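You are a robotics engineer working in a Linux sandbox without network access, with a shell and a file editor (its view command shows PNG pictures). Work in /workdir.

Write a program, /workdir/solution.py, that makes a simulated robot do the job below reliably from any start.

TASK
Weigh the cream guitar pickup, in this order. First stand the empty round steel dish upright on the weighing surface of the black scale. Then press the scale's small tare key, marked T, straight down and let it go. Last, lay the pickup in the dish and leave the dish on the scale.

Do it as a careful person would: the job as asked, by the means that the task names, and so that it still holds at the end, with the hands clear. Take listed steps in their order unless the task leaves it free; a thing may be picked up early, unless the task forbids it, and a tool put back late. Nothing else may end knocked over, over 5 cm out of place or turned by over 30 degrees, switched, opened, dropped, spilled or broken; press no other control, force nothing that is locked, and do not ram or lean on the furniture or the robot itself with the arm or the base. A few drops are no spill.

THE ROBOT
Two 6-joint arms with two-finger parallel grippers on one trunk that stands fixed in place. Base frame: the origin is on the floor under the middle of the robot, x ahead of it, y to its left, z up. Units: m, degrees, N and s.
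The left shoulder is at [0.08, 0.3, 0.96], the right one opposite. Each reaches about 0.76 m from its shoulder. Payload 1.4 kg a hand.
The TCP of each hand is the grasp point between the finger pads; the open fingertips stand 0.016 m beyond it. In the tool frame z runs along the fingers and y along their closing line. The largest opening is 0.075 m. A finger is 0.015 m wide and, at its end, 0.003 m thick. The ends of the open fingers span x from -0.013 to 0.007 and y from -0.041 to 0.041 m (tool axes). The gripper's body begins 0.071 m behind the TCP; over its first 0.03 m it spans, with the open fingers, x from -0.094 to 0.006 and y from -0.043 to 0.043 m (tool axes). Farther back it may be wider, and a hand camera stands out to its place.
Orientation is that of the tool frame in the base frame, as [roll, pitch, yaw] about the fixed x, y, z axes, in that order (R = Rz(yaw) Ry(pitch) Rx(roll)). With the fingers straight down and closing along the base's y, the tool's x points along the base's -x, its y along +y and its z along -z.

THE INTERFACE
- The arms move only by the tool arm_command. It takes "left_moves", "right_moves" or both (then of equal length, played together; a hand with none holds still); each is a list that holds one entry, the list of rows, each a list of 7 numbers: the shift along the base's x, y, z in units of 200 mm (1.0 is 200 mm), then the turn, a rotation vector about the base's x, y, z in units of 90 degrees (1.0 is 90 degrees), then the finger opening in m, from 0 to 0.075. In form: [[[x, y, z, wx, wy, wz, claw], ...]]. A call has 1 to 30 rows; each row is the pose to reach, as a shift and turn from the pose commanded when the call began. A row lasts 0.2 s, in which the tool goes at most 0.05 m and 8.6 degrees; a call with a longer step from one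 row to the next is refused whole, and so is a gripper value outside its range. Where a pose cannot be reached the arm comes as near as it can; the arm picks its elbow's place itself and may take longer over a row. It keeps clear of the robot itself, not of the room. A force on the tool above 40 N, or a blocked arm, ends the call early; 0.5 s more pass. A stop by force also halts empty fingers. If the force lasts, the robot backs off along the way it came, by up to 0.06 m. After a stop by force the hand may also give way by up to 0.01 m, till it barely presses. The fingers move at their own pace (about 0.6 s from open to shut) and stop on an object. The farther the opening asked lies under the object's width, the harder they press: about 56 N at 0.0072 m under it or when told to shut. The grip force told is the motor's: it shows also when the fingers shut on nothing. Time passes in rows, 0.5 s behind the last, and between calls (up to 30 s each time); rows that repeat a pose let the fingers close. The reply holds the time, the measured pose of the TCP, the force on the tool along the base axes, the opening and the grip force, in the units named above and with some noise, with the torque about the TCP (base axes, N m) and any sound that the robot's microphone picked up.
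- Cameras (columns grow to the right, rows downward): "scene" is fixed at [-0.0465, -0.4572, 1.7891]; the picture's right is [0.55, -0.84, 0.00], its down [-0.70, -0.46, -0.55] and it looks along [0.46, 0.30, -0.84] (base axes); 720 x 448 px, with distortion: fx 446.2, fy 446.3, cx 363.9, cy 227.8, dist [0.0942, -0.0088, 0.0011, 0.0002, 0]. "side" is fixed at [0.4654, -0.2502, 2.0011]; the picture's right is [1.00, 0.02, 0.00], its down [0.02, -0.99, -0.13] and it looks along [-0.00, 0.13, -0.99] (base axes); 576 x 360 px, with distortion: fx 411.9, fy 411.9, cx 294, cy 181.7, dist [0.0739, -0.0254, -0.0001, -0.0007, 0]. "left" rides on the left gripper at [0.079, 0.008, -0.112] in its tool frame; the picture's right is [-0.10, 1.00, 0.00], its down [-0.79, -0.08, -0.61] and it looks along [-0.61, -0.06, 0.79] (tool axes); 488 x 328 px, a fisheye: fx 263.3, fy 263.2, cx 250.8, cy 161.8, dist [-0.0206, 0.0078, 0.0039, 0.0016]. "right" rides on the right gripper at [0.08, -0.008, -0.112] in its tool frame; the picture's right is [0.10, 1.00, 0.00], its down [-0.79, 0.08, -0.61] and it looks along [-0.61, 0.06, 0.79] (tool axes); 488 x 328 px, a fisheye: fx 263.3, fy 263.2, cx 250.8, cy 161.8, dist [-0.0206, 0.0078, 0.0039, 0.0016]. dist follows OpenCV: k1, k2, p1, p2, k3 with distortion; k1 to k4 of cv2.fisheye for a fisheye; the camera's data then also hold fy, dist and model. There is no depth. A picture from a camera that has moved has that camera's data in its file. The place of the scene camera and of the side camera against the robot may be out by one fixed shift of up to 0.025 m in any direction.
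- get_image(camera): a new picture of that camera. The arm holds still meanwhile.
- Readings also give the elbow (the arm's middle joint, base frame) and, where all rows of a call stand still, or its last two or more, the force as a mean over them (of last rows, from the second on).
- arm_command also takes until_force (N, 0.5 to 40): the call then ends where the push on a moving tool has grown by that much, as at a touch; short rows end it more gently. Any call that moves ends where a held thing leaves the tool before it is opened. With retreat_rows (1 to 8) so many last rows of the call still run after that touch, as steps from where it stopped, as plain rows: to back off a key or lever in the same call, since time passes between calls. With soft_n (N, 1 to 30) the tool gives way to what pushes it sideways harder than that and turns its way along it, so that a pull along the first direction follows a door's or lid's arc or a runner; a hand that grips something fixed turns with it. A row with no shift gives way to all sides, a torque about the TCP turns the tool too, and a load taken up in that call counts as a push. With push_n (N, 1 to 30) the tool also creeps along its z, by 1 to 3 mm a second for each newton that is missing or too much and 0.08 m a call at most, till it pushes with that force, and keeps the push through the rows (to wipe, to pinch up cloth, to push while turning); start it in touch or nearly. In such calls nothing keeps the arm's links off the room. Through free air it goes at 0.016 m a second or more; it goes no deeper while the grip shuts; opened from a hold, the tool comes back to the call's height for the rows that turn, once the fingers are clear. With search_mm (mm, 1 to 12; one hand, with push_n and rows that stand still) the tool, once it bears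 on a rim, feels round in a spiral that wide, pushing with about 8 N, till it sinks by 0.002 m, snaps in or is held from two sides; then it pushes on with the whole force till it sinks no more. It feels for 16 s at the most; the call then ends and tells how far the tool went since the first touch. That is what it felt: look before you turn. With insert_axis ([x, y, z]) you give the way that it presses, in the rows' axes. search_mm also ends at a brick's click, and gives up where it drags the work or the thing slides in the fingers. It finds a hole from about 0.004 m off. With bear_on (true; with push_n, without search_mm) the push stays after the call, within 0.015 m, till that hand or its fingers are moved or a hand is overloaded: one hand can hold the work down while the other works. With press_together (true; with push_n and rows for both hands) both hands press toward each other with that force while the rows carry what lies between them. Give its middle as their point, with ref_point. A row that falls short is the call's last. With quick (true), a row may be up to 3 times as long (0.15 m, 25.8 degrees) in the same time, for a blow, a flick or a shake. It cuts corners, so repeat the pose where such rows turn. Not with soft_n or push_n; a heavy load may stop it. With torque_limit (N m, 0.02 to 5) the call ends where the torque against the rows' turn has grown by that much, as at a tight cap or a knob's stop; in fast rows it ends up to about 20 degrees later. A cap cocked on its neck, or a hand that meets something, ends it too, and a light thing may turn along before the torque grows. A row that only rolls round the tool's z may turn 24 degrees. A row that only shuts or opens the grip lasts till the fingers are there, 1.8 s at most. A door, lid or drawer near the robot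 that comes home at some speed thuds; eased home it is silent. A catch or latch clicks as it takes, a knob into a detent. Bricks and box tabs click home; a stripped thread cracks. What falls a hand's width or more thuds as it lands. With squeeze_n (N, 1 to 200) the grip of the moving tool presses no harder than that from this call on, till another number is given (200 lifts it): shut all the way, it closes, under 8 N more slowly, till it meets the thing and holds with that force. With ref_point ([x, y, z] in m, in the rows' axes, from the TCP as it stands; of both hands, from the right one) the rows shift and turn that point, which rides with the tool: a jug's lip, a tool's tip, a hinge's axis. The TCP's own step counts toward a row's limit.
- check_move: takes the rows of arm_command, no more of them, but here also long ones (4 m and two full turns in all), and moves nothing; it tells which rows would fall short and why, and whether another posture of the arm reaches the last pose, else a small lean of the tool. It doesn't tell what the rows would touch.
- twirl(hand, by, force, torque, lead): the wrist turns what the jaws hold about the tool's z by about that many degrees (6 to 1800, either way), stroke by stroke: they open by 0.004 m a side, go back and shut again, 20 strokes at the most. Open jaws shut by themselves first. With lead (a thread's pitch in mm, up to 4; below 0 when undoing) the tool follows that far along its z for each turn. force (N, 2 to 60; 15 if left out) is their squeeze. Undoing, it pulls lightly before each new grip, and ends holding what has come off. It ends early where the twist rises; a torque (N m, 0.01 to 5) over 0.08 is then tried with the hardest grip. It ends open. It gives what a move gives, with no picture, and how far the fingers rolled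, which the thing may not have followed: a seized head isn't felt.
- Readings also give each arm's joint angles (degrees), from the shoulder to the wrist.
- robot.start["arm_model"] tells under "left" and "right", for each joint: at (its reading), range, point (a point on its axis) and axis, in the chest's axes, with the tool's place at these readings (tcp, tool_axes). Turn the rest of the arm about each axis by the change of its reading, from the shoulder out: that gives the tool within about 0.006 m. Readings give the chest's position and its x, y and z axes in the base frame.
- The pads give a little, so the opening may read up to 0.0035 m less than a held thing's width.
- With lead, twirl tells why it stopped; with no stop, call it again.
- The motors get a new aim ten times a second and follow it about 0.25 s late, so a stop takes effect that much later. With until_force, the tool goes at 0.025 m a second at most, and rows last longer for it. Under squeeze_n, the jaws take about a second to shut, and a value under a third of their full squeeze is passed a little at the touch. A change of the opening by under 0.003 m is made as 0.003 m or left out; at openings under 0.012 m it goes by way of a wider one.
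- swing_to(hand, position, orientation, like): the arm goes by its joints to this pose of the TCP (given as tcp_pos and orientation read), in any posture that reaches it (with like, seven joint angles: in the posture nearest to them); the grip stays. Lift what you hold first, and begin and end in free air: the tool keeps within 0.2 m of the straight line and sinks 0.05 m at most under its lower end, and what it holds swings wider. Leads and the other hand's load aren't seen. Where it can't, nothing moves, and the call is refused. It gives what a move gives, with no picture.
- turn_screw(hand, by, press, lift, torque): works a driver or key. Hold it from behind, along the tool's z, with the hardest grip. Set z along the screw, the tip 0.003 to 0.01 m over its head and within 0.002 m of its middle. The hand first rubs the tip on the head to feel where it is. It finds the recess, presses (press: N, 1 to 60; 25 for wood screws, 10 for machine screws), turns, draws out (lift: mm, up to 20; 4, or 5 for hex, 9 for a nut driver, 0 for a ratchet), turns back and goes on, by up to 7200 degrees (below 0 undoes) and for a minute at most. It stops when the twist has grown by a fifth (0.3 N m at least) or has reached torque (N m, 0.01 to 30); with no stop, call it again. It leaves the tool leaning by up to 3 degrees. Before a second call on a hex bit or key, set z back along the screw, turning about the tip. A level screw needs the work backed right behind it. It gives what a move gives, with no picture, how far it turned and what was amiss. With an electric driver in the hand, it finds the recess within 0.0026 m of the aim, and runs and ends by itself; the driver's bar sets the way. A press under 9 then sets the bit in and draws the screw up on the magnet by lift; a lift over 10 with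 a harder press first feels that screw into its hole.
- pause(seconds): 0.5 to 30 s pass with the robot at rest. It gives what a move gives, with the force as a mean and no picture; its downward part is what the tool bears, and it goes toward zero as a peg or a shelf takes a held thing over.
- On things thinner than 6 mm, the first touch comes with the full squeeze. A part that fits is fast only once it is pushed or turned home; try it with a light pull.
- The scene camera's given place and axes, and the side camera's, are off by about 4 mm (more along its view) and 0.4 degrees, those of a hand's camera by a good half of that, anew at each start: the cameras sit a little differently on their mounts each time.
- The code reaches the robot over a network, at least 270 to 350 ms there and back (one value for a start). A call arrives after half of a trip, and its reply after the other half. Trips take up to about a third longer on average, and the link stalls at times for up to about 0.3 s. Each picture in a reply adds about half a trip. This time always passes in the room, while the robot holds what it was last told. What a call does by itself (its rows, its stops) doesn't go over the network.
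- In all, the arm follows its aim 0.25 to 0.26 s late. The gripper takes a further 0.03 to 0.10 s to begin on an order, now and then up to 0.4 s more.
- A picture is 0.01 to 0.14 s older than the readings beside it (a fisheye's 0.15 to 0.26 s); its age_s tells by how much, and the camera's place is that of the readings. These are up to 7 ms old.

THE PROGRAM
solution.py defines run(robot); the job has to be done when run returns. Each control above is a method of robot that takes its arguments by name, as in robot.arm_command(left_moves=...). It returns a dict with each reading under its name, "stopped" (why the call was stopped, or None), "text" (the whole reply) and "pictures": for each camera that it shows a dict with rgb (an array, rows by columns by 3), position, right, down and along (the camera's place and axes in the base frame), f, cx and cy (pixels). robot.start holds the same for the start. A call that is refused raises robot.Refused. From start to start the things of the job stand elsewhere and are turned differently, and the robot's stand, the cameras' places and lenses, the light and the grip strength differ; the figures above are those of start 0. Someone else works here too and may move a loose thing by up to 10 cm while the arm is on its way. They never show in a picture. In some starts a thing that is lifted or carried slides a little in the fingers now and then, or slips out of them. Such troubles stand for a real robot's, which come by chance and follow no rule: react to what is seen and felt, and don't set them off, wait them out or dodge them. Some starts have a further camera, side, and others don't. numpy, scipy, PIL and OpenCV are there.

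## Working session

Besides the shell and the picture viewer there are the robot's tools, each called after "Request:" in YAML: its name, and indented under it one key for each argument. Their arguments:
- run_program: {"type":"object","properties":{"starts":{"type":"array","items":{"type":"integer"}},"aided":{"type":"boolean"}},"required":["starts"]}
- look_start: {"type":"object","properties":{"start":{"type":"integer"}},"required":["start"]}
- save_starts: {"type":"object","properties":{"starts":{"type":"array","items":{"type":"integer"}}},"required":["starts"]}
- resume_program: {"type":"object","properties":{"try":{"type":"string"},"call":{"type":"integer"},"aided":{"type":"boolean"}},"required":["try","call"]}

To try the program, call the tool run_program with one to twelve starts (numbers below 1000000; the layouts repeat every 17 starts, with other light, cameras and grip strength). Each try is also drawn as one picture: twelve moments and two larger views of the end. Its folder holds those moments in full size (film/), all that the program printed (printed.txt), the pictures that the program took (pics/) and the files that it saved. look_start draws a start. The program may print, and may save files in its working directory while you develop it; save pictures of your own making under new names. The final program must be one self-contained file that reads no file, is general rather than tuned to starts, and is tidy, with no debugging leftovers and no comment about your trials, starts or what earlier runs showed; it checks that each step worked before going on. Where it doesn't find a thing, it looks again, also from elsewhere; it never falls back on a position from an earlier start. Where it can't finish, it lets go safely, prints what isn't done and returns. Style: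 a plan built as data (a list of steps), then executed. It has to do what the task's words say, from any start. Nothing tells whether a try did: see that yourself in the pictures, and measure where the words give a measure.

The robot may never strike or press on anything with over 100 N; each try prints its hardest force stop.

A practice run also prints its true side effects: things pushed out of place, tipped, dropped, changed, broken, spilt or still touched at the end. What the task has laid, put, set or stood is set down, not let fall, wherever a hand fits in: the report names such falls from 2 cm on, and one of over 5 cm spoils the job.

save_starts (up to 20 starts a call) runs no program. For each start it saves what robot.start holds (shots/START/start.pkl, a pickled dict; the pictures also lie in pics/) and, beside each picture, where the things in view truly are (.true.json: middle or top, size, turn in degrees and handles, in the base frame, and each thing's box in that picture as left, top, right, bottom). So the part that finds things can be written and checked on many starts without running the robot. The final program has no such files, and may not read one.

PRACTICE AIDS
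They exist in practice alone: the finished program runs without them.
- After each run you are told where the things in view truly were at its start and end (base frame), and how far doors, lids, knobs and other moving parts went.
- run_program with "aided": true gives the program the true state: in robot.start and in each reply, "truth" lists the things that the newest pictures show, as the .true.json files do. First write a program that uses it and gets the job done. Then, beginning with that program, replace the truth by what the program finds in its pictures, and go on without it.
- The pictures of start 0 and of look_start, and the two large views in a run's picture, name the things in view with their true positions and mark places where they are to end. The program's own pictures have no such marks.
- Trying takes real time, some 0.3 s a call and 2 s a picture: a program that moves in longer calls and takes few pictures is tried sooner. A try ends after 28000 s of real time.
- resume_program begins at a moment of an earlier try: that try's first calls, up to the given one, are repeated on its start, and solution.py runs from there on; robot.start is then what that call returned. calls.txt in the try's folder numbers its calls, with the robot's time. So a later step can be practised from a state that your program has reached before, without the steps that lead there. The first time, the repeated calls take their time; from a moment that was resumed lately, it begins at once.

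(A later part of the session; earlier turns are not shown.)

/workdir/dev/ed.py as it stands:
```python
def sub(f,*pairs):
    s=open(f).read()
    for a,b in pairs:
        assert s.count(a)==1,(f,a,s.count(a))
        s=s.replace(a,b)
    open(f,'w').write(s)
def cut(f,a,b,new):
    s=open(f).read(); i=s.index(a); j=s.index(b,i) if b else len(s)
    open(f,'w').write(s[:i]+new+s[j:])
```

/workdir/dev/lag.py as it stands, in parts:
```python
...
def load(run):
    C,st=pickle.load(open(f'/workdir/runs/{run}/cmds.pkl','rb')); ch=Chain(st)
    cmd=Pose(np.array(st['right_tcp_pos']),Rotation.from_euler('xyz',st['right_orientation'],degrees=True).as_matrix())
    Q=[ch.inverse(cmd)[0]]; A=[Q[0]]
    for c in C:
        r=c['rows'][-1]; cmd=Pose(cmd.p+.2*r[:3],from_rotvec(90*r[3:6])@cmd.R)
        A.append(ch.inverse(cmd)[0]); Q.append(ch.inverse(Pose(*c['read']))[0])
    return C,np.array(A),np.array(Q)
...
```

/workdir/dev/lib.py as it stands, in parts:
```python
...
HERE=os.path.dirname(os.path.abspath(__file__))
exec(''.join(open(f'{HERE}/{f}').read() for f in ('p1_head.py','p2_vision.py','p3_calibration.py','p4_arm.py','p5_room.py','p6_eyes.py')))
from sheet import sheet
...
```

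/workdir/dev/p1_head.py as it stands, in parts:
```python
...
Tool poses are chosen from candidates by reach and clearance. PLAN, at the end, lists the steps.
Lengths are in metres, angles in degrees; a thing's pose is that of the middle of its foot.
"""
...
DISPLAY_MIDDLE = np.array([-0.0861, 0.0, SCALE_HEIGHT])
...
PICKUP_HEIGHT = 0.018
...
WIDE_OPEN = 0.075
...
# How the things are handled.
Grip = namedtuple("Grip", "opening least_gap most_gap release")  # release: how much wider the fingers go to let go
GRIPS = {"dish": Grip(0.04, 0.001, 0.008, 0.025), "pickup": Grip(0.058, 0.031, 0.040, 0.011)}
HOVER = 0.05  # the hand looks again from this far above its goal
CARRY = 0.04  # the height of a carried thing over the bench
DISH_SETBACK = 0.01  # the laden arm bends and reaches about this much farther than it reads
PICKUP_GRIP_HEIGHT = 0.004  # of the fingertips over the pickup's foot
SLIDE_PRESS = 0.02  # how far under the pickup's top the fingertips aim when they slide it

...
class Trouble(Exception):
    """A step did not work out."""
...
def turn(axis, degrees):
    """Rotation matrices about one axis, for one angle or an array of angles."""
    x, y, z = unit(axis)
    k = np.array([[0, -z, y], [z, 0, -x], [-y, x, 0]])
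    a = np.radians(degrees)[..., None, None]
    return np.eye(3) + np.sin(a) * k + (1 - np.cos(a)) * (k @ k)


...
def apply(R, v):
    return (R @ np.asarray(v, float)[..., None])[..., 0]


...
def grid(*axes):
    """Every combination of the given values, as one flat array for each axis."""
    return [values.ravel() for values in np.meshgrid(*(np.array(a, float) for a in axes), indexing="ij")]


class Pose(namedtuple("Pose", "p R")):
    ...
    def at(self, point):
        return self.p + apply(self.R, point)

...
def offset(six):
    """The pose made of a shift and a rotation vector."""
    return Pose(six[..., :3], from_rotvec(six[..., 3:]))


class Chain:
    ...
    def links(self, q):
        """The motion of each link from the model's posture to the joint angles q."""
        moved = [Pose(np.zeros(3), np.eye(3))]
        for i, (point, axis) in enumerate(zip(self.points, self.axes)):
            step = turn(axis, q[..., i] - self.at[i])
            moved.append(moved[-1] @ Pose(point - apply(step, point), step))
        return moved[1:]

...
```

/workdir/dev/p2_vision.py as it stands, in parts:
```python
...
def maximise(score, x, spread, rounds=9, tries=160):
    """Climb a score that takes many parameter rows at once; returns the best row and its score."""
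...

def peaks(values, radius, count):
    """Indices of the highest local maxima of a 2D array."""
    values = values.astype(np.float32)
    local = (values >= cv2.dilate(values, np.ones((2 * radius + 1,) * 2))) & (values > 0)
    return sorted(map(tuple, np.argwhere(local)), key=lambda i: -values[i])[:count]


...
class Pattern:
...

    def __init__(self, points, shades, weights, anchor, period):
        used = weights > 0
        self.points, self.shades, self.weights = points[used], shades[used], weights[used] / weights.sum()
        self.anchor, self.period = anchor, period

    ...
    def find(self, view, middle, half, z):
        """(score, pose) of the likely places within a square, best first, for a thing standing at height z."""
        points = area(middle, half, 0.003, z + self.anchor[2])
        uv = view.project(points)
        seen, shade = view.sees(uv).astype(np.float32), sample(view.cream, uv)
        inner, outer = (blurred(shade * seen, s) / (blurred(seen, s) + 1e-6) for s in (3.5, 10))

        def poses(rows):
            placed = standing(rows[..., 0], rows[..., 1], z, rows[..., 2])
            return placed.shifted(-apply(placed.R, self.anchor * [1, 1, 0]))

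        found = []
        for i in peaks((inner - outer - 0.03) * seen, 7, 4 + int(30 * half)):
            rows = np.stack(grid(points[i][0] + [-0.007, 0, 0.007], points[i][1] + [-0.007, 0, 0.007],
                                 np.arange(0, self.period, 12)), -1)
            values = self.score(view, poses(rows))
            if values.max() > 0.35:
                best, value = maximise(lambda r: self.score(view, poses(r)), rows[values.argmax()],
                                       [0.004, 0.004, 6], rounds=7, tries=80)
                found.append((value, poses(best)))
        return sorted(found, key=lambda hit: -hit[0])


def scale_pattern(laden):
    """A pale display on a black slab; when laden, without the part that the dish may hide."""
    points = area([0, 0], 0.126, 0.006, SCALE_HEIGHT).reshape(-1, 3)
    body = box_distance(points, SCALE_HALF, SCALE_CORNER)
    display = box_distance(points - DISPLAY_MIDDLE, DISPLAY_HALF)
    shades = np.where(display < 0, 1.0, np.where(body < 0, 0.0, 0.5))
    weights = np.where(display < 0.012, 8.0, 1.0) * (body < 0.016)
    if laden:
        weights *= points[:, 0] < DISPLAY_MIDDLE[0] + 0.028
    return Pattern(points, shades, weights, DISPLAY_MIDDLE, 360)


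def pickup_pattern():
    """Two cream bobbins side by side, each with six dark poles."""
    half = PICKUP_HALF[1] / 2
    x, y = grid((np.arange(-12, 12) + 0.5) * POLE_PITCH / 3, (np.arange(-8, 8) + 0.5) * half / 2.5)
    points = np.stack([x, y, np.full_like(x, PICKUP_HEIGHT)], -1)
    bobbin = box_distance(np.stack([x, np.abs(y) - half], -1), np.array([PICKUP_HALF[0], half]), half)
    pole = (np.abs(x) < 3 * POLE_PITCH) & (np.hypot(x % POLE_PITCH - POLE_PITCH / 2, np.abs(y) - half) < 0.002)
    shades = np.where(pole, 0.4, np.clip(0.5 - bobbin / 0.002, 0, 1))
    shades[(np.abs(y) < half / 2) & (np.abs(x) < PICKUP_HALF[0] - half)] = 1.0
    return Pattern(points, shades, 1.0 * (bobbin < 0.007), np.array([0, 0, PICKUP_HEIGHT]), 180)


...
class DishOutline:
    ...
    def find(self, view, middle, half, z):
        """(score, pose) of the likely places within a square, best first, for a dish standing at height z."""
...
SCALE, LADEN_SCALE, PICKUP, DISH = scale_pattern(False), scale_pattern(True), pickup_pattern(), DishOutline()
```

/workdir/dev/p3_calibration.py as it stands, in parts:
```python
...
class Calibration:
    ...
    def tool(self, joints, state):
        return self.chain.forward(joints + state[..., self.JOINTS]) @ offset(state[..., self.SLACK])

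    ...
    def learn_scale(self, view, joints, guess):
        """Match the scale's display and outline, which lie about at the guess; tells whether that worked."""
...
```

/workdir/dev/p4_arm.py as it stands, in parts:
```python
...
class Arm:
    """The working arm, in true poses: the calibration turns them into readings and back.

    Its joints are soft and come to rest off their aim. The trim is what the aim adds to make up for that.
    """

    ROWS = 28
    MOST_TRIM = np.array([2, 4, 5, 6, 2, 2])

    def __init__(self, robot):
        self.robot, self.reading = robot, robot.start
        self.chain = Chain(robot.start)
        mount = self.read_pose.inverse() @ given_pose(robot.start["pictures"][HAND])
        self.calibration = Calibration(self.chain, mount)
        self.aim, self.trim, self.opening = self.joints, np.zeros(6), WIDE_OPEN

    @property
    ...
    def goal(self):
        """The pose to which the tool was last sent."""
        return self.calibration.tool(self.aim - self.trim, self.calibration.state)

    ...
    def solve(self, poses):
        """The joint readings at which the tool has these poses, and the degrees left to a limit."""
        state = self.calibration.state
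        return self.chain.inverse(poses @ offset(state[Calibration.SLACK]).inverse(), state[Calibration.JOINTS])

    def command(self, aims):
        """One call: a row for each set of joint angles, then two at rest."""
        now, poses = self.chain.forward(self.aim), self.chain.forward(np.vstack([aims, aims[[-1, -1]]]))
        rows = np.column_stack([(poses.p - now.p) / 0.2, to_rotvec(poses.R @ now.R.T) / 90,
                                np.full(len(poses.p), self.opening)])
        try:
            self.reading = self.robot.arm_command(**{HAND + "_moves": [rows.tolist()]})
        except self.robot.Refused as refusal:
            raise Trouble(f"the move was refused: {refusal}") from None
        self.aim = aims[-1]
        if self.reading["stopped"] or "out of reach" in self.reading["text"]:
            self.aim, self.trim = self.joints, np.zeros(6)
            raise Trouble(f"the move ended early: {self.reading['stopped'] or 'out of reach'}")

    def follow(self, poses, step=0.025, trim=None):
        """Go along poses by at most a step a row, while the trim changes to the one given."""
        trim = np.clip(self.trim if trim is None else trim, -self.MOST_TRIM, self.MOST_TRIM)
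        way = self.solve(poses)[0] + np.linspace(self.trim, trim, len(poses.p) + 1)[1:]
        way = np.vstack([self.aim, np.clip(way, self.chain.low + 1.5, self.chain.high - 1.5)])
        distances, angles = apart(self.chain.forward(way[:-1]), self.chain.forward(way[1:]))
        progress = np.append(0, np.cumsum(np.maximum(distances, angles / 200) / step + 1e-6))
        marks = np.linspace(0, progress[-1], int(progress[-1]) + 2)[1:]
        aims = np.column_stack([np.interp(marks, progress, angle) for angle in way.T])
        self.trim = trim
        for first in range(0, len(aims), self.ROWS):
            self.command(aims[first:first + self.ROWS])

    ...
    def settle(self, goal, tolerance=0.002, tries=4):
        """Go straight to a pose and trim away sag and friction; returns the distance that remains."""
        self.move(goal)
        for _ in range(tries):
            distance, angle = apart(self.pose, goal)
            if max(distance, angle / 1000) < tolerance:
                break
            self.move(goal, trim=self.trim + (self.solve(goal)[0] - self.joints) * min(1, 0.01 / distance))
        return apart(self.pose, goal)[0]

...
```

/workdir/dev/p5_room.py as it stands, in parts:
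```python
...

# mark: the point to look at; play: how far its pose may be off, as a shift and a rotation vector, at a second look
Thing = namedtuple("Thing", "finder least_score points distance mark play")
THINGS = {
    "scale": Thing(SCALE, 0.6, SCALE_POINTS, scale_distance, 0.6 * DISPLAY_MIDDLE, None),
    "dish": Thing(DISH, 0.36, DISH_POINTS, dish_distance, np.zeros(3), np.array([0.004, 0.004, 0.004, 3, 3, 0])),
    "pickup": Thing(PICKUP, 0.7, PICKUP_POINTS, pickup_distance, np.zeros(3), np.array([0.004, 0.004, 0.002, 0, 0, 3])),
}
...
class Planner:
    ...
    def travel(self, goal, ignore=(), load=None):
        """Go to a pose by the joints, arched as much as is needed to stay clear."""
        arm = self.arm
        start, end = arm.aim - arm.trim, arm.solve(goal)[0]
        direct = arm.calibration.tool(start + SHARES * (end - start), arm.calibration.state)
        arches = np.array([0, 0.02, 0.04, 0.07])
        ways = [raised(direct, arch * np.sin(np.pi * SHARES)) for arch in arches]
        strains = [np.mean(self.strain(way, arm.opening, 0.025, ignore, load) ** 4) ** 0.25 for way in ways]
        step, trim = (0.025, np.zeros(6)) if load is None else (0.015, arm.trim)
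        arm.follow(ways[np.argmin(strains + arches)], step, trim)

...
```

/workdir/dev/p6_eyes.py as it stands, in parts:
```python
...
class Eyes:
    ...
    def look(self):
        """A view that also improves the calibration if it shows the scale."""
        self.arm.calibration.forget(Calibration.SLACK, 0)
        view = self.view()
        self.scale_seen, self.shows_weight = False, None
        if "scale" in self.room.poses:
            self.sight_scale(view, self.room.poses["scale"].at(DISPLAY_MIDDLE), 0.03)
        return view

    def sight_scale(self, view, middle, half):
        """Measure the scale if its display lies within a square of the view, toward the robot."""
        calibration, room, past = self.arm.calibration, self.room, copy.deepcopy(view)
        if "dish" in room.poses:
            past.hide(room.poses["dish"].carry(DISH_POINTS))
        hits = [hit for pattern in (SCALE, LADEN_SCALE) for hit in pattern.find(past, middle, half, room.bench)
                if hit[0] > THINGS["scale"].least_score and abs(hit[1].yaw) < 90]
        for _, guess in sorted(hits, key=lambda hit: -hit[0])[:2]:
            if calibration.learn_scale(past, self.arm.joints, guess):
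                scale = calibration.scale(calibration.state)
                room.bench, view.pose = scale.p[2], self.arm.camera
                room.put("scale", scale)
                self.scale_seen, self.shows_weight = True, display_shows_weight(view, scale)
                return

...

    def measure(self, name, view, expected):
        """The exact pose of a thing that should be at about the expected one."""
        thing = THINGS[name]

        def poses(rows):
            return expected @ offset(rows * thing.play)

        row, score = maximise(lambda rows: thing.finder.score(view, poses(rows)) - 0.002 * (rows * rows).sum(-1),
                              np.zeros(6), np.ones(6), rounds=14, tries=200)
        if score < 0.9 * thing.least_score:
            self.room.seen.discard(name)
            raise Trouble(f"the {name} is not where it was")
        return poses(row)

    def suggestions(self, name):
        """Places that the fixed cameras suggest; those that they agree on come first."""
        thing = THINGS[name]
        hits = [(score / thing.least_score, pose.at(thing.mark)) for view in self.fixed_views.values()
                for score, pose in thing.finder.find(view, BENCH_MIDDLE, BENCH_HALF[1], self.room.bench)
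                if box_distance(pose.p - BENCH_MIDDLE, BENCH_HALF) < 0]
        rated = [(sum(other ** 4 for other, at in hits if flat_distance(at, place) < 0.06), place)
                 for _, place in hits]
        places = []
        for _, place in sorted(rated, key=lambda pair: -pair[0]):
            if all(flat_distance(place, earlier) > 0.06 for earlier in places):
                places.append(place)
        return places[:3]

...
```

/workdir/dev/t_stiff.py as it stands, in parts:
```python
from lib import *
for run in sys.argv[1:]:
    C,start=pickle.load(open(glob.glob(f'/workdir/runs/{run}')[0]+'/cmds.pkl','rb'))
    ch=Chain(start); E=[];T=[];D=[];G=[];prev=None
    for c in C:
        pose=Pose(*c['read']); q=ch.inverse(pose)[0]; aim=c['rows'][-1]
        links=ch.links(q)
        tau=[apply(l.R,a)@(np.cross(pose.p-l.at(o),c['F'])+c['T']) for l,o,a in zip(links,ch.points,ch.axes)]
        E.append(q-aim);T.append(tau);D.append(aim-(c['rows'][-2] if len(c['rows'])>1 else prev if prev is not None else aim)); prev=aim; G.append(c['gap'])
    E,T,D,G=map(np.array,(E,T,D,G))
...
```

```bash
cd /workdir/dev; python3 t_stiff.py 010_start12 010_start14 010_start16 010_start4 011_start14 011_start16 011_start6; sed -n '/== move_dish/,$p' /workdir/runs/011_start16/dbg.txt | cut -c1-180 | head -90
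```

```text
010_start12 deg/Nm [0.16 0.22 0.21 0.15 0.73 1.24] corr [0.4  0.32 0.54 0.17 0.24 0.37]
   lag + [-0.18 -0.63 -0.08 -0.45 -0.5  -0.27]  lag - [0.18 0.76 0.42 0.19 0.35 0.29] sd [0.05 0.33 0.51 0.24 0.01 0.02]
010_start14 deg/Nm [ 0.11  0.1   0.29 -0.07  0.17  1.2 ] corr [ 0.25  0.17  0.74 -0.09  0.06  0.58]
   lag + [-0.13 -0.66 -0.3  -0.41 -0.27 -0.31]  lag - [0.2  0.71 0.47 0.38 0.54 0.28] sd [0.06 0.35 0.47 0.5  0.1  0.06]
010_start16 deg/Nm [0.21 0.54 0.53 0.12 3.15 2.84] corr [0.5  0.78 0.83 0.06 0.72 0.64]
   lag + [-0.13 -0.58 -0.11 -0.47 -0.33 -0.28]  lag - [0.18 0.55 0.64 0.18 0.44 0.29] sd [0.09 0.18 0.33 0.47 0.17 0.13]
010_start4 deg/Nm [ 0.27  0.13  0.22  0.14 -0.34  1.42] corr [ 0.4   0.18  0.4   0.2  -0.16  0.52]
   lag + [-0.07 -0.49 -0.31 -0.08 -0.25 -0.29]  lag - [0.11 0.64 0.23 0.39 0.35 0.24] sd [0.16 0.38 0.57 0.39 0.12 0.07]
011_start14 deg/Nm [0.23 0.22 0.23 0.13 0.97 0.89] corr [0.47 0.35 0.64 0.15 0.32 0.5 ]
   lag + [-0.23 -0.69 -0.12 -0.39 -0.28 -0.26]  lag - [0.16 0.69 0.5  0.26 0.5  0.27] sd [0.07 0.18 0.52 0.38 0.03 0.08]
011_start16 deg/Nm [0.41 0.42 0.27 0.05 0.95 1.54] corr [0.77 0.58 0.66 0.05 0.37 0.59]
   lag + [-0.1  -0.51 -0.31 -0.36 -0.62 -0.37]  lag - [0.14 0.92 0.33 0.4  0.11 0.22] sd [0.1  0.5  0.39 0.38 0.12 0.07]
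011_start6 deg/Nm [0.17 0.18 0.26 0.21 0.57 0.98] corr [0.45 0.27 0.45 0.25 0.23 0.48]
   lag + [-0.3  -0.65 -0.29 -0.24 -0.2  -0.25]  lag - [0.09 0.8  0.5  0.37 0.24 0.18] sd [0.14 0.52 0.44 0.36 0.08 0.17]
== move_dish
  #12 t46 n5 g[ 528.7 -371.5  998.9] e[-0.   1.7  2.3] a0.5 F[-1.  -0.1 -0.2] gap 75.1/0   
LOOK #13 scale_seen False weight None q [-0.  -0.5  0.7  0.1 -1.4  1. ] scale [643.8 -11.9 901.6] 0.9 slack [0. 0. 0.]
SPOT dish [ 567.4 -357.4  901.6] 0.0 score 0.63 ERR [-5.8 -2.3  0. ] yaw -84.9 true tilt 0
== take
== approach
  #14 t52 n20 g[ 496.  -329.8  986.8] e[ 0.7 -0.2 -4.9] a1.0 F[4.6 1.7 1.1] gap 40.0/0   
LOOK #15 scale_seen False weight None q [-0.  -0.5  0.7  0.1 -1.4  1. ] scale [643.8 -11.9 901.6] 0.9 slack [0. 0. 0.]
MEASURE #15 dish score 0.55 [ 571.2 -356.   899.1] tilt 0.9 vs expected [ 3.9  1.4 -2.5] [-0.5 -0.7  0. ] ERR [-2.2 -0.7 -2.5] yaw -84.9 true tilt 0
  #16 t55 n3 g[ 501.  -339.1  955.3] e[ 0.9  2.9 -3.6] a0.5 F[3.7 2.9 0.9] gap 40.0/0   
  #17 t56 n1 g[ 501.  -339.1  955.3] e[ 0.1 -0.1 -2.6] a0.4 F[5.7 2.4 0.2] gap 40.0/0   
  #18 t58 n1 g[ 501.  -339.1  955.3] e[-0.1 -0.1 -2.4] a0.4 F[ 2.1  1.  -1.3] gap 40.0/0   
  #19 t59 n1 g[ 501.  -339.1  955.3] e[ 0.  -0.2  2.9] a0.5 F[ 3.8  1.2 -0.3] gap 40.0/0   
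  #20 t61 n1 g[ 501.  -339.1  955.3] e[-0.3 -0.1  2.8] a0.4 F[3.3 1.7 0.4] gap 40.0/0   
 settle 2.8 trim [-0.2 -0.7  0.1  0.3  0.5  0.1] q [  6.2  31.4  73.9  71.1 135.9 106.1]
  #21 t62 n2 g[ 502.4 -347.9  933.3] e[-0.1 -0.1  4.4] a0.6 F[3.1 1.  1.7] gap 40.0/0   
  #22 t64 n1 g[ 502.4 -347.9  933.3] e[-0.2 -0.6  3.7] a0.5 F[-0.1 -0.3  0.8] gap 40.0/0   
  #23 t65 n1 g[ 502.4 -347.9  933.3] e[-0.4 -0.3  1.6] a0.2 F[-1.7 -0.6  1.7] gap 40.0/0   
 settle 1.6 trim [-0.1  0.5 -0.2  0.3  0.3  0. ] q [  5.   31.7  78.6  64.9 135.9 104.3]
  #24 t67 n3 g[ 502.4 -347.9  933.3] e[0.1 0.1 4.3] a0.9 F[-3.2  0.5  2.7] gap 2.6/51   
  #25 t69 n5 g[ 499.5 -330.5  980.2] e[-5.3 -2.4 -7.3] a2.4 F[ 0.5 -0.3 -1.2] gap 1.9/51   
  #26 t71 n1 g[ 499.5 -330.5  980.2] e[-2.9 -1.8 -3.6] a1.3 F[-2.9 -1.6 -3.9] gap 1.9/51   
  #27 t72 n1 g[ 499.5 -330.5  980.2] e[-0.7 -0.6 -3.5] a0.8 F[ 1.5 -0.5 -1.4] gap 1.9/51   
 settle 3.6 trim [ 0.4 -0.7 -0.4 -1.6  0.6  0.1] q [  7.6  32.1  68.7  77.4 136.5 108. ]
== move_dish TROUBLE the dish is not where it was
== recover
  #29 t74 n1 g[ 498.7 -328.   984.9] e[ 1.7 -0.3 -3.5] a0.4 F[-2.5 -0.8 -3.1] gap 1.9/51   
== set_down
  #30 t76 n4 g[ 501.3 -343.4  946.9] e[1.7 6.2 9.1] a1.3 F[4.6 3.3 4.9] gap 1.9/51   
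  #31 t78 n1 g[ 501.3 -343.4  946.9] e[1.8 5.4 8.5] a1.5 F[-0.9  4.   3.9] gap 1.9/52   
  #32 t79 n1 g[ 501.3 -343.4  946.9] e[1.7 3.9 8. ] a1.4 F[-0.1  6.   7.2] gap 1.9/51   
  #33 t80 n1 g[ 501.3 -343.4  946.9] e[1.7 3.5 7.6] a1.4 F[-1.9  6.6 10.2] gap 1.9/51   
  #34 t82 n1 g[ 501.3 -343.4  946.9] e[1.2 3.1 7. ] a1.3 F[-7.6  5.9  9.3] gap 1.9/51   
 settle 7.7 trim [-1.9  2.6  1.3 -2.2  0.5  0.8] q [  5.9  30.8  75.8  68.5 135.5 105.5]
  #35 t84 n5 g[ 502.1 -348.3  930.9] e[-0.   8.4 23.2] a1.8 F[-0.4  4.9  9.7] gap 1.9/51   
  #36 t86 n3 g[ 502.1 -348.3  926.9] e[-0.1  8.1 26.9] a2.1 F[-0.3  3.7 10.9] gap 1.9/51   
== let_go
  #37 t88 n3 g[ 502.  -340.2  953.7] e[0.5 0.9 1.8] a0.4 F[-1.9  0.2 -0.7] gap 1.9/51   
  #38 t90 n3 g[ 502.  -340.2  953.7] e[0.7 0.9 1.9] a0.5 F[-1.7 -0.7  0.1] gap 27.0/0   
  #39 t91 n1 g[ 502.7 -339.3  955.6] e[0.3 0.5 0.1] a0.1 F[ 0.1 -0.1  0.2] gap 27.0/0   
  #40 t94 n5 g[ 498.1 -319.  1005.6] e[-2.2 -1.1  0.5] a0.3 F[-5.  -2.2 -2.5] gap 27.0/0   
== move_dish
  #41 t99 n20 g[ 512.5 -341.1 1055.2] e[-1.6  1.1  0. ] a0.2 F[-1.7  0.6 -0.9] gap 75.1/0   
LOOK #42 scale_seen False weight None q [-0.  -0.5  0.7  0.1 -1.4  1. ] scale [643.8 -11.9 901.6] 0.9 slack [0. 0. 0.]
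SPOT dish [ 577.6 -346.2  901.6] 0.0 score 0.54 ERR [-5.4 -2.2  0. ] yaw -87.9 true tilt 0
== take
== approach
  #43 t106 n20 g[ 505.6 -320.3  986.8] e[ 1.5  0.7 -0.3] a0.8 F[ 0.5 -0.4  0.5] gap 40.0/0   
LOOK #44 scale_seen False weight None q [-0.  -0.5  0.7  0.1 -1.4  1. ] scale [643.8 -11.9 901.6] 0.9 slack [0. 0. 0.]
MEASURE #44 dish score 0.57 [ 577.7 -341.8  901.7] tilt 0.5 vs expected [0.1 4.5 0. ] [-0.5  0.2  0. ] ERR [-5.1  2.4  0. ] yaw -87.9 true tilt 0
  #45 t108 n3 g[ 507.8 -326.5  959.1] e[ 0.7  2.6 -0.8] a0.6 F[3.8 1.6 1.1] gap 40.0/0   
  #46 t110 n1 g[ 507.8 -326.5  959.1] e[ 0.   0.1 -0.6] a0.2 F[3.2 2.2 1.7] gap 40.0/0   
 settle 0.7 trim [-0.1 -0.2  0.3 -0.1  0.6 -0.1] q [  7.7  34.5  68.7  74.6 135.6 106.1]
  #47 t111 n2 g[ 509.4 -335.3  937.1] e[-0.1  0.4 -0.3] a0.4 F[3.3 1.5 0.7] gap 40.0/0   
 settle 0.6 trim [-0.1 -0.2  0.3 -0.1  0.6 -0.1] q [  6.5  34.6  73.5  68.8 135.7 104.5]
  #48 t113 n3 g[ 509.4 -335.3  937.1] e[1.  0.7 1.9] a0.5 F[2.2 2.1 1.4] gap 3.3/51   
  #49 t115 n4 g[ 507.5 -318.5  978.8] e[-9.1 -2.1 -8.4] a3.3 F[-5.5 -2.4 -4.3] gap 3.0/51   
  #50 t117 n2 g[ 507.5 -318.5  978.8] e[-3.3 -0.1 -3.9] a1.2 F[-7.1 -2.8 -4.5] gap 3.0/51   
  #51 t118 n1 g[ 507.5 -318.5  978.8] e[-0.9  0.6 -3.3] a0.7 F[-2.9 -1.5 -4.4] gap 3.0/51   
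 settle 3.5 trim [ 0.2 -0.5 -1.2 -1.2  1.3  1.2] q [  8.8  35.1  63.9  80.  135.6 107.6]
MEASURE #52 dish score 0.62 [ 583.6 -333.3  931.3] tilt 2.9 vs expected [ 8.5 -8.8 -9.2] [-0.3  2.7 -0. ] ERR [ 5.8 -5.2 -4.3] yaw -87.8 true tilt 4
  #53 t125 n22 g[607.3 -82.5 982.1] e[-4.2 -6.2 -4.5] a2.1 F[-6.8 -2.9 -5.6] gap 3.0/51   
  #54 t126 n1 g[607.3 -82.5 982.1] e[-4.2 -6.2 -4.5] a2.1 F[-7.6 -4.9 -5.4] gap 3.0/51   
  #55 t128 n1 g[607.3 -82.5 982.1] e[-0.1 -0.2 -1.2] a0.6 F[-8.8 -4.1 -5.5] gap 3.0/50   
 settle 1.2 trim [ 0.2 -0.4 -1.7 -2.5  0.   0.4] q [ 25.4  48.5  43.4  50.3 116.2  50.7]
MEASURE #56 dish score 0.61 [652.9 -17.3 938.7] tilt 0.5 vs expected [ 0.3 -0.7 -1. ] [ 0.4  0.2 -0. ] ERR [ 7.1  6.6 -1. ] yaw 81.6 true tilt 3
== set_down
  #57 t130 n1 g[602.8 -81.1 973.4] e[ 3.2  0.5 -9.1] a1.0 F[ 9.5  4.4 -0.1] gap 3.0/52   
  #58 t131 n1 g[602.8 -81.1 973.4] e[-2.3 -0.1 -6.8] a1.1 F[ 6.6  3.  -2.8] gap 3.0/51   
  #59 t132 n1 g[602.8 -81.1 973.4] e[-2.1  0.1 -3.2] a0.6 F[-1.1 -1.4 -5.5] gap 3.0/51   
  #60 t134 n1 g[602.8 -81.1 973.4] e[-0.5  1.   1.3] a0.2 F[ 2.5  0.2 -5.4] gap 3.0/51   
 settle 1.7 trim [ 0.2 -2.4 -1.3 -3.1  0.4  1. ] q [ 25.8  45.6  50.4  45.5 115.9  50.2]
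  #61 t139 n20 g[607.6 -82.  957.4] e[-5.1 -1.1  3.7] a1.0 F[-4.7 -1.8  0.2] gap 3.0/51   
  #62 t141 n3 g[607.6 -82.1 953.4] e[-3.3 -0.3  6.4] a0.5 F[1.9 1.8 3.4] gap 3.0/51   
== let_go
  #63 t142 n1 g[604.3 -82.3 959.8] e[-0.5  1.   0.1] a0.1 F[ 0.3 -0.3  0.8] gap 3.0/51   
  #64 t144 n3 g[604.3 -82.3 959.8] e[-0.3  0.7  0. ] a0.1 F[2.4 0.9 0.5] gap 28.1/0   
  #65 t146 n1 g[604.  -81.7 959.8] e[-0.2  0.5  0. ] a0.0 F[ 0.1  0.4 -0.2] gap 28.1/0   
  #66 t148 n5 g[ 584.1  -77.8 1009.8] e[  1.3  -0.8 -12.6] a1.3 F[-0.5 -0.3 -2.3] gap 28.1/0   
  #67 t152 n12 g[ 584.9  -46.4 1009.2] e[-0.3  0.2 -6.5] a0.9 F[5.7 2.8 2. ] gap 74.7/0   
LOOK #68 scale_seen True weight None q [-0.1 -0.4  0.7 -0.1 -1.1  1.6] scale [645.7 -14.6 901.5] 0.1 slack [1.  0.7 0.2]
SPOT dish [642.8 -26.  919.5] 0.0 score 0.51 ERR [ 0.  -3.4  0. ] yaw 25.9 true tilt 0
== move_dish
  #69 t155 n1 g[ 578.6  -56.1 1011.2] e[ 0.3  1.  -8.8] a1.0 F[5.9 2.8 1.5] gap 74.7/0   
LOOK #70 scale_seen False weight None q [-0.1 -0.4  0.7 -0.1 -1.1  1.6] scale [645.7 -14.6 901.5] 0.1 slack [0. 0. 0.]
SPOT dish [644.9 -26.3 919.5] 0.0 score 0.47 ERR [ 2.2 -3.7  0. ] yaw 25.9 true tilt 0
== take
== approach
  #71 t160 n11 g[ 568.3  -26.1 1004.7] e[-0.1  0.3  4.4] a0.6 F[-5.1 -1.5 -2.2] gap 39.6/0   
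LOOK #72 scale_seen True weight True q [-0.1 -0.3  0.6 -0.1 -1.2  1.6] scale [645.9 -14.1 901.5] 0.2 slack [ 0.4 -0.   0.3]
```

```bash
cd /workdir/dev; for r in 011_start6 011_start14 010_start12; do sed -n '/== press_key/,/== move_pickup/p' /workdir/runs/$r/dbg.txt | cut -c1-200 | tail -16; done; cat /workdir/runs/011_start6/printed.txt; ls /workdir/runs/011_start6; python3 - <<'E'
import json
for o in json.load(open('/workdir/shots/6/pics/000_scene.true.json')) if 1 else []:
    print(o)
E
```

```text
  #46 t108 n1 g[493.9 -31.6 953.4] e[-0.2 -0.7 -7.4] a0.7 F[ 0.6  2.  -0.6] gap 0.0/39   
  #47 t110 n1 g[493.9 -31.6 953.4] e[-0.2 -0.1 -2.1] a0.3 F[5.6 4.  0.4] gap 0.0/39   
  #48 t111 n1 g[493.9 -31.6 953.4] e[ 0.8 -0.4  2.5] a0.6 F[3.8 3.  1.2] gap 0.0/38   
  #49 t112 n1 g[493.9 -31.6 953.4] e[-0.5 -0.9  3. ] a0.4 F[-2.7 -0.2 -2.5] gap 0.0/38   
 settle 3.1 trim [-0.2 -0.9 -0.2  0.2 -0.4 -0.1] q [31.8 41.1 55.1 55.5 92.7  1.3]
  #50 t114 n1 g[493.9 -31.6 945.4] e[-0.4 -0.9  3.6] a0.2 F[4.8 3.2 1.8] gap 0.0/39   
  #51 t115 n1 g[493.9 -31.6 945.4] e[0.7 0.1 3.4] a0.5 F[2.3 1.8 0.9] gap 0.0/38   
  #52 t117 n1 g[493.9 -31.6 945.4] e[-0.2 -0.5 -0. ] a0.3 F[4.1 1.4 0.7] gap 0.0/38   
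 settle 0.5 trim [ 0.  -0.2  0.2 -0.2  0.1  0.3] q [31.8 41.  57.7 53.1 92.9  1.6]
  #53 t118 n2 g[493.9 -31.6 941.4] e[0.1 0.1 1.8] a0.3 F[3.1 1.6 0.5] gap 0.0/39   
  #54 t120 n2 g[493.9 -31.6 937.4] e[ 0.2 -0.3  1.1] a0.3 F[5.5 3.9 2.3] gap 0.0/39   heard: click
  #55 t122 n3 g[493.9 -31.6 963.4] e[0.  0.6 4.7] a1.0 F[-6.4 -4.4 -2.9] gap 0.0/39   
  #56 t124 n3 g[ 472.1  -18.  1030.4] e[ 1.7 -2.1 -9.5] a1.2 F[ 1.5  0.4 -2.1] gap 75.0/0   
LOOK #57 scale_seen True weight False q [-0.2 -0.5  1.   1.6 -2.9 -1.4] scale [581.3  25.4 901.4] 0.1 slack [ 0.7 -1.   0.3]
SPOT scale [581.3  25.4 901.4] 0.1 score 0.60 ERR [0. 0. 0.] yaw -90.0 true tilt 0
== move_pickup
  #42 t106 n1 g[ 487.6 -115.5  966.6] e[-0.5  0.5 -0.8] a0.1 F[-3.9 -1.1 -1.3] gap 0.0/42   
 settle 1.1 trim [-0.2  0.5  0.3 -0.3  0.2  0.1] q [23.6 40.8 51.9 66.3 91.4  4.6]
LOOK #43 scale_seen True weight True q [-0.2 -0.9  1.4  3.4 -1.4 -4.4] scale [573.6 -61.7 904.4] 0.1 slack [-0.2  0.9  0.2]
  #44 t108 n1 g[ 487.8 -116.8  957.1] e[ -1.8  -0.2 -11. ] a1.3 F[5.3 2.6 1.4] gap 0.0/42   
  #45 t110 n1 g[ 487.8 -116.8  957.1] e[ 1.  -0.2 -0.4] a0.2 F[-2.4 -0.3 -2.6] gap 0.0/42   
 settle 1.1 trim [-0.2 -0.1 -0.9  0.3  0.4 -0.1] q [23.2 40.8 54.  64.5 91.5  4.4]
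  #46 t111 n1 g[ 487.8 -116.8  949.1] e[2.1 0.1 0.2] a0.3 F[6.1 2.5 1.6] gap 0.0/42   
  #47 t113 n1 g[ 487.8 -116.8  949.1] e[ 0.5 -0.3 -0.8] a0.2 F[6.4 2.7 2. ] gap 0.0/42   
 settle 1.0 trim [-0.1 -1.1  0.8 -0.6  0.3 -0.1] q [23.3 40.3 56.8 62.3 91.5  4.4]
  #48 t114 n2 g[ 487.8 -116.8  945.1] e[ 0.1 -0.7 -0.2] a0.1 F[5.9 3.1 0.1] gap 0.0/42   
  #49 t116 n2 g[ 487.8 -116.8  941.1] e[ 0.1 -0.4  1.6] a0.2 F[7.1 2.1 2.4] gap 0.0/42   heard: click
  #50 t118 n3 g[ 487.8 -116.8  967.1] e[ 0.6 -0.9  8.8] a1.7 F[-5.6 -2.4 -2.7] gap 0.0/42   
  #51 t120 n4 g[ 468.1  -90.8 1052.2] e[ 3.1 -1.3 -7.6] a0.7 F[ 1.2 -0.5 -0.7] gap 75.0/0   
LOOK #52 scale_seen True weight False q [-0.  -0.9  1.3  3.6 -1.4 -4.4] scale [572.7 -60.2 905.3] 0.2 slack [ 0.7 -1.   0.4]
SPOT scale [572.7 -60.2 905.3] 0.2 score 0.52 ERR [0. 0. 0.] yaw -90.0 true tilt 0
== move_pickup
  #48 t111 n1 g[504.5 -28.4 954.9] e[ 0.5  0.8 -4. ] a0.3 F[6.1 3.  1.6] gap 0.0/41   right joints allow a turn about the tool's z of: [120.0, -120.0]
  #49 t113 n1 g[504.5 -28.4 954.9] e[-0.6  0.1 -3. ] a0.4 F[ 1.7  0.3 -1.5] gap 0.0/40   right joints allow a turn about the tool's z of: [120.0, -120.0]
  #50 t114 n1 g[504.5 -28.4 954.9] e[-0.3  0.3  2.2] a0.1 F[2.8 2.2 0.4] gap 0.0/41   right joints allow a turn about the tool's z of: [120.0, -120.0]
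  #51 t116 n1 g[504.5 -28.4 954.9] e[0.2 0.6 2.4] a0.3 F[4.8 3.3 1.9] gap 0.0/41   right joints allow a turn about the tool's z of: [120.0, -120.0]
 settle 2.5 trim [ 0.  -1.   0.2 -0.2 -0.2 -0. ] q [31.5 45.2 48.3 60.1 88.4  1.7]
  #52 t117 n1 g[504.5 -28.4 946.9] e[-0.5 -0.2  0.7] a0.1 F[7.  3.2 1.4] gap 0.0/41   right joints allow a turn about the tool's z of: [120.0, -120.0]
 settle 0.9 trim [ 0.  -1.   0.2 -0.2 -0.2 -0. ] q [31.4 44.7 51.2 57.9 88.4  1.6]
  #53 t119 n2 g[504.5 -28.4 942.9] e[0.2 0.4 1.9] a0.3 F[6.4 2.6 1.5] gap 0.0/41   right joints allow a turn about the tool's z of: [120.0, -120.0]
  #54 t120 n2 g[504.5 -28.4 938.9] e[-0.3  0.5  2.6] a0.3 F[5.4 3.1 1.9] gap 0.0/40   right joints allow a turn about the tool's z of: [120.0, -120.0]
  #55 t122 n2 g[504.5 -28.4 934.9] e[0.4 0.1 6.1] a0.7 F[5.8 3.8 1.2] gap 0.0/40   right joints allow a turn about the tool's z of: [120.0, -120.0]
  #56 t124 n2 g[504.4 -28.4 930.9] e[0.4 0.1 8.3] a0.8 F[6.1 4.3 4.1] gap 0.0/40   right joints allow a turn about the tool's z of: [120.0, -120.0] heard: click
  #57 t126 n3 g[504.5 -28.4 964.9] e[-0.4 -0.3 12.1] a1.7 F[-7.1 -3.8 -2.3] gap 0.0/40   right joints allow a turn about the tool's z of: [120.0, -120.0]
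  #58 t128 n3 g[ 537.8   -6.8 1016.3] e[-0.6 -1.2 -9.5] a1.5 F[-0.9  0.6 -2.7] gap 75.0/0   right joints allow a turn about the tool's z of: [120.0, -120.0]
LOOK #59 scale_seen True weight False q [ 0.1 -0.4  0.4  0.2  1.6 -1.4] scale [592.6  28.3 902.4] 0.1 slack [ 0.6 -0.1  0.1]
SPOT scale [592.6  28.3 902.4] 0.1 score 0.58 ERR [ 0. -0.  0.] yaw -89.9 true tilt 0
== move_pickup
Done: the pickup lies in the dish on the tared scale.
calls.txt
cmds.pkl
dbg.txt
film
film.png
looks.pkl
pics
printed.txt
solution.py
time_s
things
```

```bash
cd /workdir/dev; mkdir -p old2; cp p?_*.py old2/; cat > /tmp/e1.py <<'E'
import sys; sys.path.insert(0,'/workdir/dev')
from ed import *
sub('p1_head.py',
("DISH_SETBACK = 0.01 ","DISH_SETBACK = 0.005 "),
('SLIDE_PRESS = 0.02  # how far under the pickup\'s top the fingertips aim when they slide it','SLIDE_PRESS = 6.0  # newtons, on the pickup\'s top'),
('''Grip = namedtuple("Grip", "opening least_gap most_gap release")  # release: how much wider the fingers go to let go
GRIPS = {"dish": Grip(0.04, 0.001, 0.008, 0.025), "pickup": Grip(0.058, 0.031, 0.040, 0.011)}''',
'''Grip = namedtuple("Grip", "opening least_gap most_gap release weight")  # release: how much wider it lets go
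GRIPS = {"dish": Grip(0.04, 0.001, 0.008, 0.025, 2.5), "pickup": Grip(0.058, 0.031, 0.040, 0.011, 1.2)}'''),
("Lengths are in metres, angles in degrees; a thing's pose","Units are metres, degrees and newtons; a thing's pose"))
sub('p2_vision.py',
("def __init__(self, points, shades, weights, anchor, period):","def __init__(self, points, shades, weights, anchor, yaws):"),
("self.anchor, self.period = anchor, period","self.anchor, self.yaws = anchor, yaws"),
('''            rows = np.stack(grid(points[i][0] + [-0.007, 0, 0.007], points[i][1] + [-0.007, 0, 0.007],
                                 np.arange(0, self.period, 12)), -1)
''','''            rows = np.stack(grid(*(value + [-0.007, 0, 0.007] for value in points[i][:2]), self.yaws), -1)
'''),
("weights, DISPLAY_MIDDLE, 360)","weights, DISPLAY_MIDDLE, range(-72, 73, 8))"),
("np.array([0, 0, PICKUP_HEIGHT]), 180)","UP * PICKUP_HEIGHT, range(0, 180, 12))"),
('''def peaks(values''','''def refine(finder, view, expected, play):
    """(score, pose) of the best match near a pose; play is how far off that may be, as a shift and a turn."""
    def poses(rows):
        return expected @ offset(rows * play)

    row, score = maximise(lambda rows: finder.score(view, poses(rows)) - 0.002 * (rows * rows).sum(-1),
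                          np.zeros(6), np.ones(6), rounds=14, tries=200)
    return score, poses(row)


def peaks(values'''))
sub('p4_arm.py',
('''    Its joints are soft and come to rest off their aim. The trim is what the aim adds to make up for that.
''','''    Its joints are soft and come to rest off their aim, so the aim leads by their friction, and by a trim for the load.
'''),
('''    MOST_TRIM = np.array([2, 4, 5, 6, 2, 2])
''','''    FRICTION = np.array([0.14, 0.58, 0.3, 0.3, 0.3, 0.24])  # the degrees by which each joint trails
    SOFTNESS = np.array([0.75, 0.75, 0.75, 3.5, 4, 4])  # degrees for each newton metre
    MOST_TRIM = np.array([2, 4, 5, 6, 3, 2])
'''),
('''        self.aim, self.trim, self.opening = self.joints, np.zeros(6), WIDE_OPEN
''','''        self.aim = self.wanted = self.joints
        self.trim, self.opening = np.zeros(6), WIDE_OPEN
'''),
("self.calibration.tool(self.aim - self.trim, self.calibration.state)","self.calibration.tool(self.wanted, self.calibration.state)"),
('''    def command(self, aims):''','''    def trim_for(self, pose, force):
        """The trim with which the tool at this pose exerts a force."""
        chain = self.chain
        torques = [apply(link.R, axis) @ np.cross(pose.p - link.at(point), force)
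                   for link, point, axis in zip(chain.links(self.solve(pose)[0]), chain.points, chain.axes)]
        return self.SOFTNESS * torques

    def command(self, aims):'''),
('''            self.aim, self.trim = self.joints, np.zeros(6)
''','''            self.aim, self.wanted, self.trim = self.joints, self.joints, np.zeros(6)
'''),
('''        trim = np.clip(self.trim if trim is None else trim, -self.MOST_TRIM, self.MOST_TRIM)
        way = self.solve(poses)[0] + np.linspace(self.trim, trim, len(poses.p) + 1)[1:]
        way = np.vstack([self.aim, np.clip(way, self.chain.low + 1.5, self.chain.high - 1.5)])
''','''        self.trim = np.clip(self.trim if trim is None else trim, -self.MOST_TRIM, self.MOST_TRIM)
        wanted = self.solve(poses)[0]
        lead = self.trim + self.FRICTION * np.clip((wanted[-1] - self.joints) / 0.1, -1, 1)
        way = wanted + np.linspace(self.aim - self.wanted, lead, len(wanted) + 1)[1:]
        way = np.vstack([self.aim, np.clip(way, self.chain.low + 1.5, self.chain.high - 1.5)])
'''),
("        self.trim = trim\n        for first","        self.wanted = wanted[-1]\n        for first"),
("trim away sag and friction;","trim away what it sags;"))
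sub('p5_room.py',
("start, end = arm.aim - arm.trim, arm.solve(goal)[0]","start, end = arm.wanted, arm.solve(goal)[0]"),
('''# mark: the point to look at; play: how far its pose may be off, as a shift and a rotation vector, at a second look
''','''# mark: the point to look at; play: how far its pose may be off at a second look, as a shift and a rotation vector
'''),
("0.6 * DISPLAY_MIDDLE, None)","0.6 * DISPLAY_MIDDLE, [0.006, 0.006, 0, 0, 0, 2])"),
("np.array([0.004, 0.004, 0.004, 3, 3, 0])","[0.004, 0.004, 0.004, 3, 3, 0]"),
("np.array([0.004, 0.004, 0.002, 0, 0, 3])","[0.004, 0.004, 0.002, 0, 0, 3]"))
sub('p6_eyes.py',
('''            self.sight_scale(view, self.room.poses["scale"].at(DISPLAY_MIDDLE), 0.03)
''','''            self.sight_scale(view, self.room.poses["scale"].at(DISPLAY_MIDDLE), 0.03)
'''),
('''        hits = [hit for pattern in (SCALE, LADEN_SCALE) for hit in pattern.find(past, middle, half, room.bench)
                if hit[0] > THINGS["scale"].least_score and abs(hit[1].yaw) < 90]
        for _, guess in sorted(hits, key=lambda hit: -hit[0])[:2]:
            if calibration.learn_scale(past, self.arm.joints, guess):
''','''        hits = [hit for pattern in (SCALE, LADEN_SCALE) for hit in pattern.find(past, middle, half, room.bench)]
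        if "scale" in room.poses:
            hits.append(refine(LADEN_SCALE, past, room.poses["scale"], THINGS["scale"].play))
        for score, guess in sorted(hits, key=lambda hit: -hit[0])[:3]:
            if score > THINGS["scale"].least_score and calibration.learn_scale(past, self.arm.joints, guess):
'''),
('''display lies within a square of the view, toward the robot."""''','''display shows within a square round a point."""'''))
cut('p6_eyes.py','    def measure(','    def suggestions(','''    def measure(self, name, view, expected, doubt=1.0):
        """The exact pose of a thing that should be at about the expected one."""
        thing = THINGS[name]
        score, pose = refine(thing.finder, view, expected, doubt * np.array(thing.play))
        if score < 0.9 * thing.least_score:
            self.room.seen.discard(name)
            raise Trouble(f"the {name} is not where it was")
        return pose

''')
E
python3 /tmp/e1.py; sed -n '/== press_key/,$p' /workdir/runs/011_start16/dbg.txt | cut -c1-200 | head -30; cat /workdir/runs/011_start16/printed.txt; python3 lib.py 011_start16 3 1.2 15 28 44 52 56
```

```text
== press_key
  #101 t211 n3 g[ 538.3  -43.7 1016.9] e[ 3.9  1.3 -6.4] a0.3 F[4.3 2.7 0.7] gap 74.7/0   
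LOOK #102 scale_seen True weight True q [-0.1 -0.3  0.6 -0.1 -1.3  1.4] scale [645.9 -13.2 901.5] 0.3 slack [ 0.2 -0.7 -0. ]
SPOT scale [645.9 -13.2 901.5] 0.3 score 0.56 ERR [0. 0. 0.] yaw -90.0 true tilt 0
  #103 t214 n2 g[543.3 -76.6 988.8] e[0.3 1.4 3.4] a0.7 F[-6.7 -2.5 -2.9] gap 0.0/37   
  #104 t215 n3 g[556.4 -70.5 963.8] e[-2.4  0.   2. ] a0.4 F[-6.2 -2.1 -2.1] gap 0.0/38   
  #105 t217 n1 g[556.4 -70.5 963.8] e[-0.4  0.4  1.4] a0.1 F[-6.8 -2.2 -2.8] gap 0.0/38   
 settle 1.5 trim [-0.1  0.2  0.2 -0.7  0.1  0.1] q [25.1 46.  46.4 55.4 91.6 -1.2]
LOOK #106 scale_seen False weight None q [-0.1 -0.3  0.6 -0.1 -1.3  1.4] scale [645.9 -13.2 901.5] 0.3 slack [0. 0. 0.]
== press_key TROUBLE the scale is not where it was
== recover
  #107 t219 n1 g[555.9 -69.4 965.3] e[0.1 0.5 0.3] a0.2 F[-3.6 -1.  -1.8] gap 0.0/37   
  #108 t221 n5 g[ 542.8  -75.4 1015.3] e[0.7 0.5 1.3] a0.4 F[-4.4 -2.4 -2.4] gap 0.0/37   
== press_key
  #109 t223 n2 g[ 538.   -43.7 1016.9] e[ 1.2 -0.3 -7.6] a1.1 F[11.   6.8  4.6] gap 74.7/0   
LOOK #110 scale_seen True weight True q [-0.1 -0.4  0.7 -0.2 -1.3  1.5] scale [645.3 -13.2 901.8] 0.3 slack [ 0.4 -0.9  0.3]
SPOT scale [645.3 -13.2 901.8] 0.3 score 0.56 ERR [0. 0. 0.] yaw -90.0 true tilt 0
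  #111 t225 n2 g[542.8 -76.5 989.1] e[0.4 0.4 6.1] a1.2 F[-1.8 -0.6 -0.2] gap 0.0/40   
  #112 t227 n3 g[555.8 -70.4 964.1] e[-3.3 -1.1  2.8] a0.3 F[-6.8 -3.5 -1.7] gap 0.0/39   
  #113 t229 n1 g[555.8 -70.4 964.1] e[ 0.   0.5 -0.3] a0.1 F[-7.6 -3.1 -2.7] gap 0.0/39   
 settle 0.5 trim [-0.   0.7 -0.5 -0.5  0.   0. ] q [25.1 46.  46.6 55.2 91.4 -1.4]
LOOK #114 scale_seen False weight None q [-0.1 -0.4  0.7 -0.2 -1.3  1.5] scale [645.3 -13.2 901.8] 0.3 slack [0. 0. 0.]
== press_key TROUBLE the scale is not where it was
== recover
  #115 t231 n1 g[555.6 -69.  964.3] e[-0.  -0.1  0.4] a0.1 F[-5.5 -2.4 -2.2] gap 0.0/40   
  #116 t233 n5 g[ 542.6  -75.1 1014.3] e[ 0.   0.3 -1.5] a0.1 F[-3.7 -1.8 -2.3] gap 0.0/40   
== press_key
  #117 t235 n2 g[ 537.4  -43.7 1016.9] e[ 1.1  0.1 -8. ] a0.9 F[5.4 3.6 2. ] gap 74.7/0   
LOOK #118 scale_seen True weight True q [-0.1 -0.5  0.9 -0.2 -1.3  1.5] scale [645.  -13.1 902. ] 0.3 slack [ 0.3 -0.5  0.1]
SPOT scale [645.  -13.1 902. ] 0.3 score 0.57 ERR [0. 0. 0.] yaw -90.0 true tilt 0
Trying to stand the dish on the scale: the dish is not where it was.
Trying to press the tare key: the scale is not where it was.
Trying to press the tare key: the scale is not where it was.
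Trying to press the tare key: the scale is not where it was.
Trying to press the tare key: the scale is not where it was.
Trying to press the tare key: the scale is not where it was.
Not done: press the tare key; lay the pickup in the dish
```

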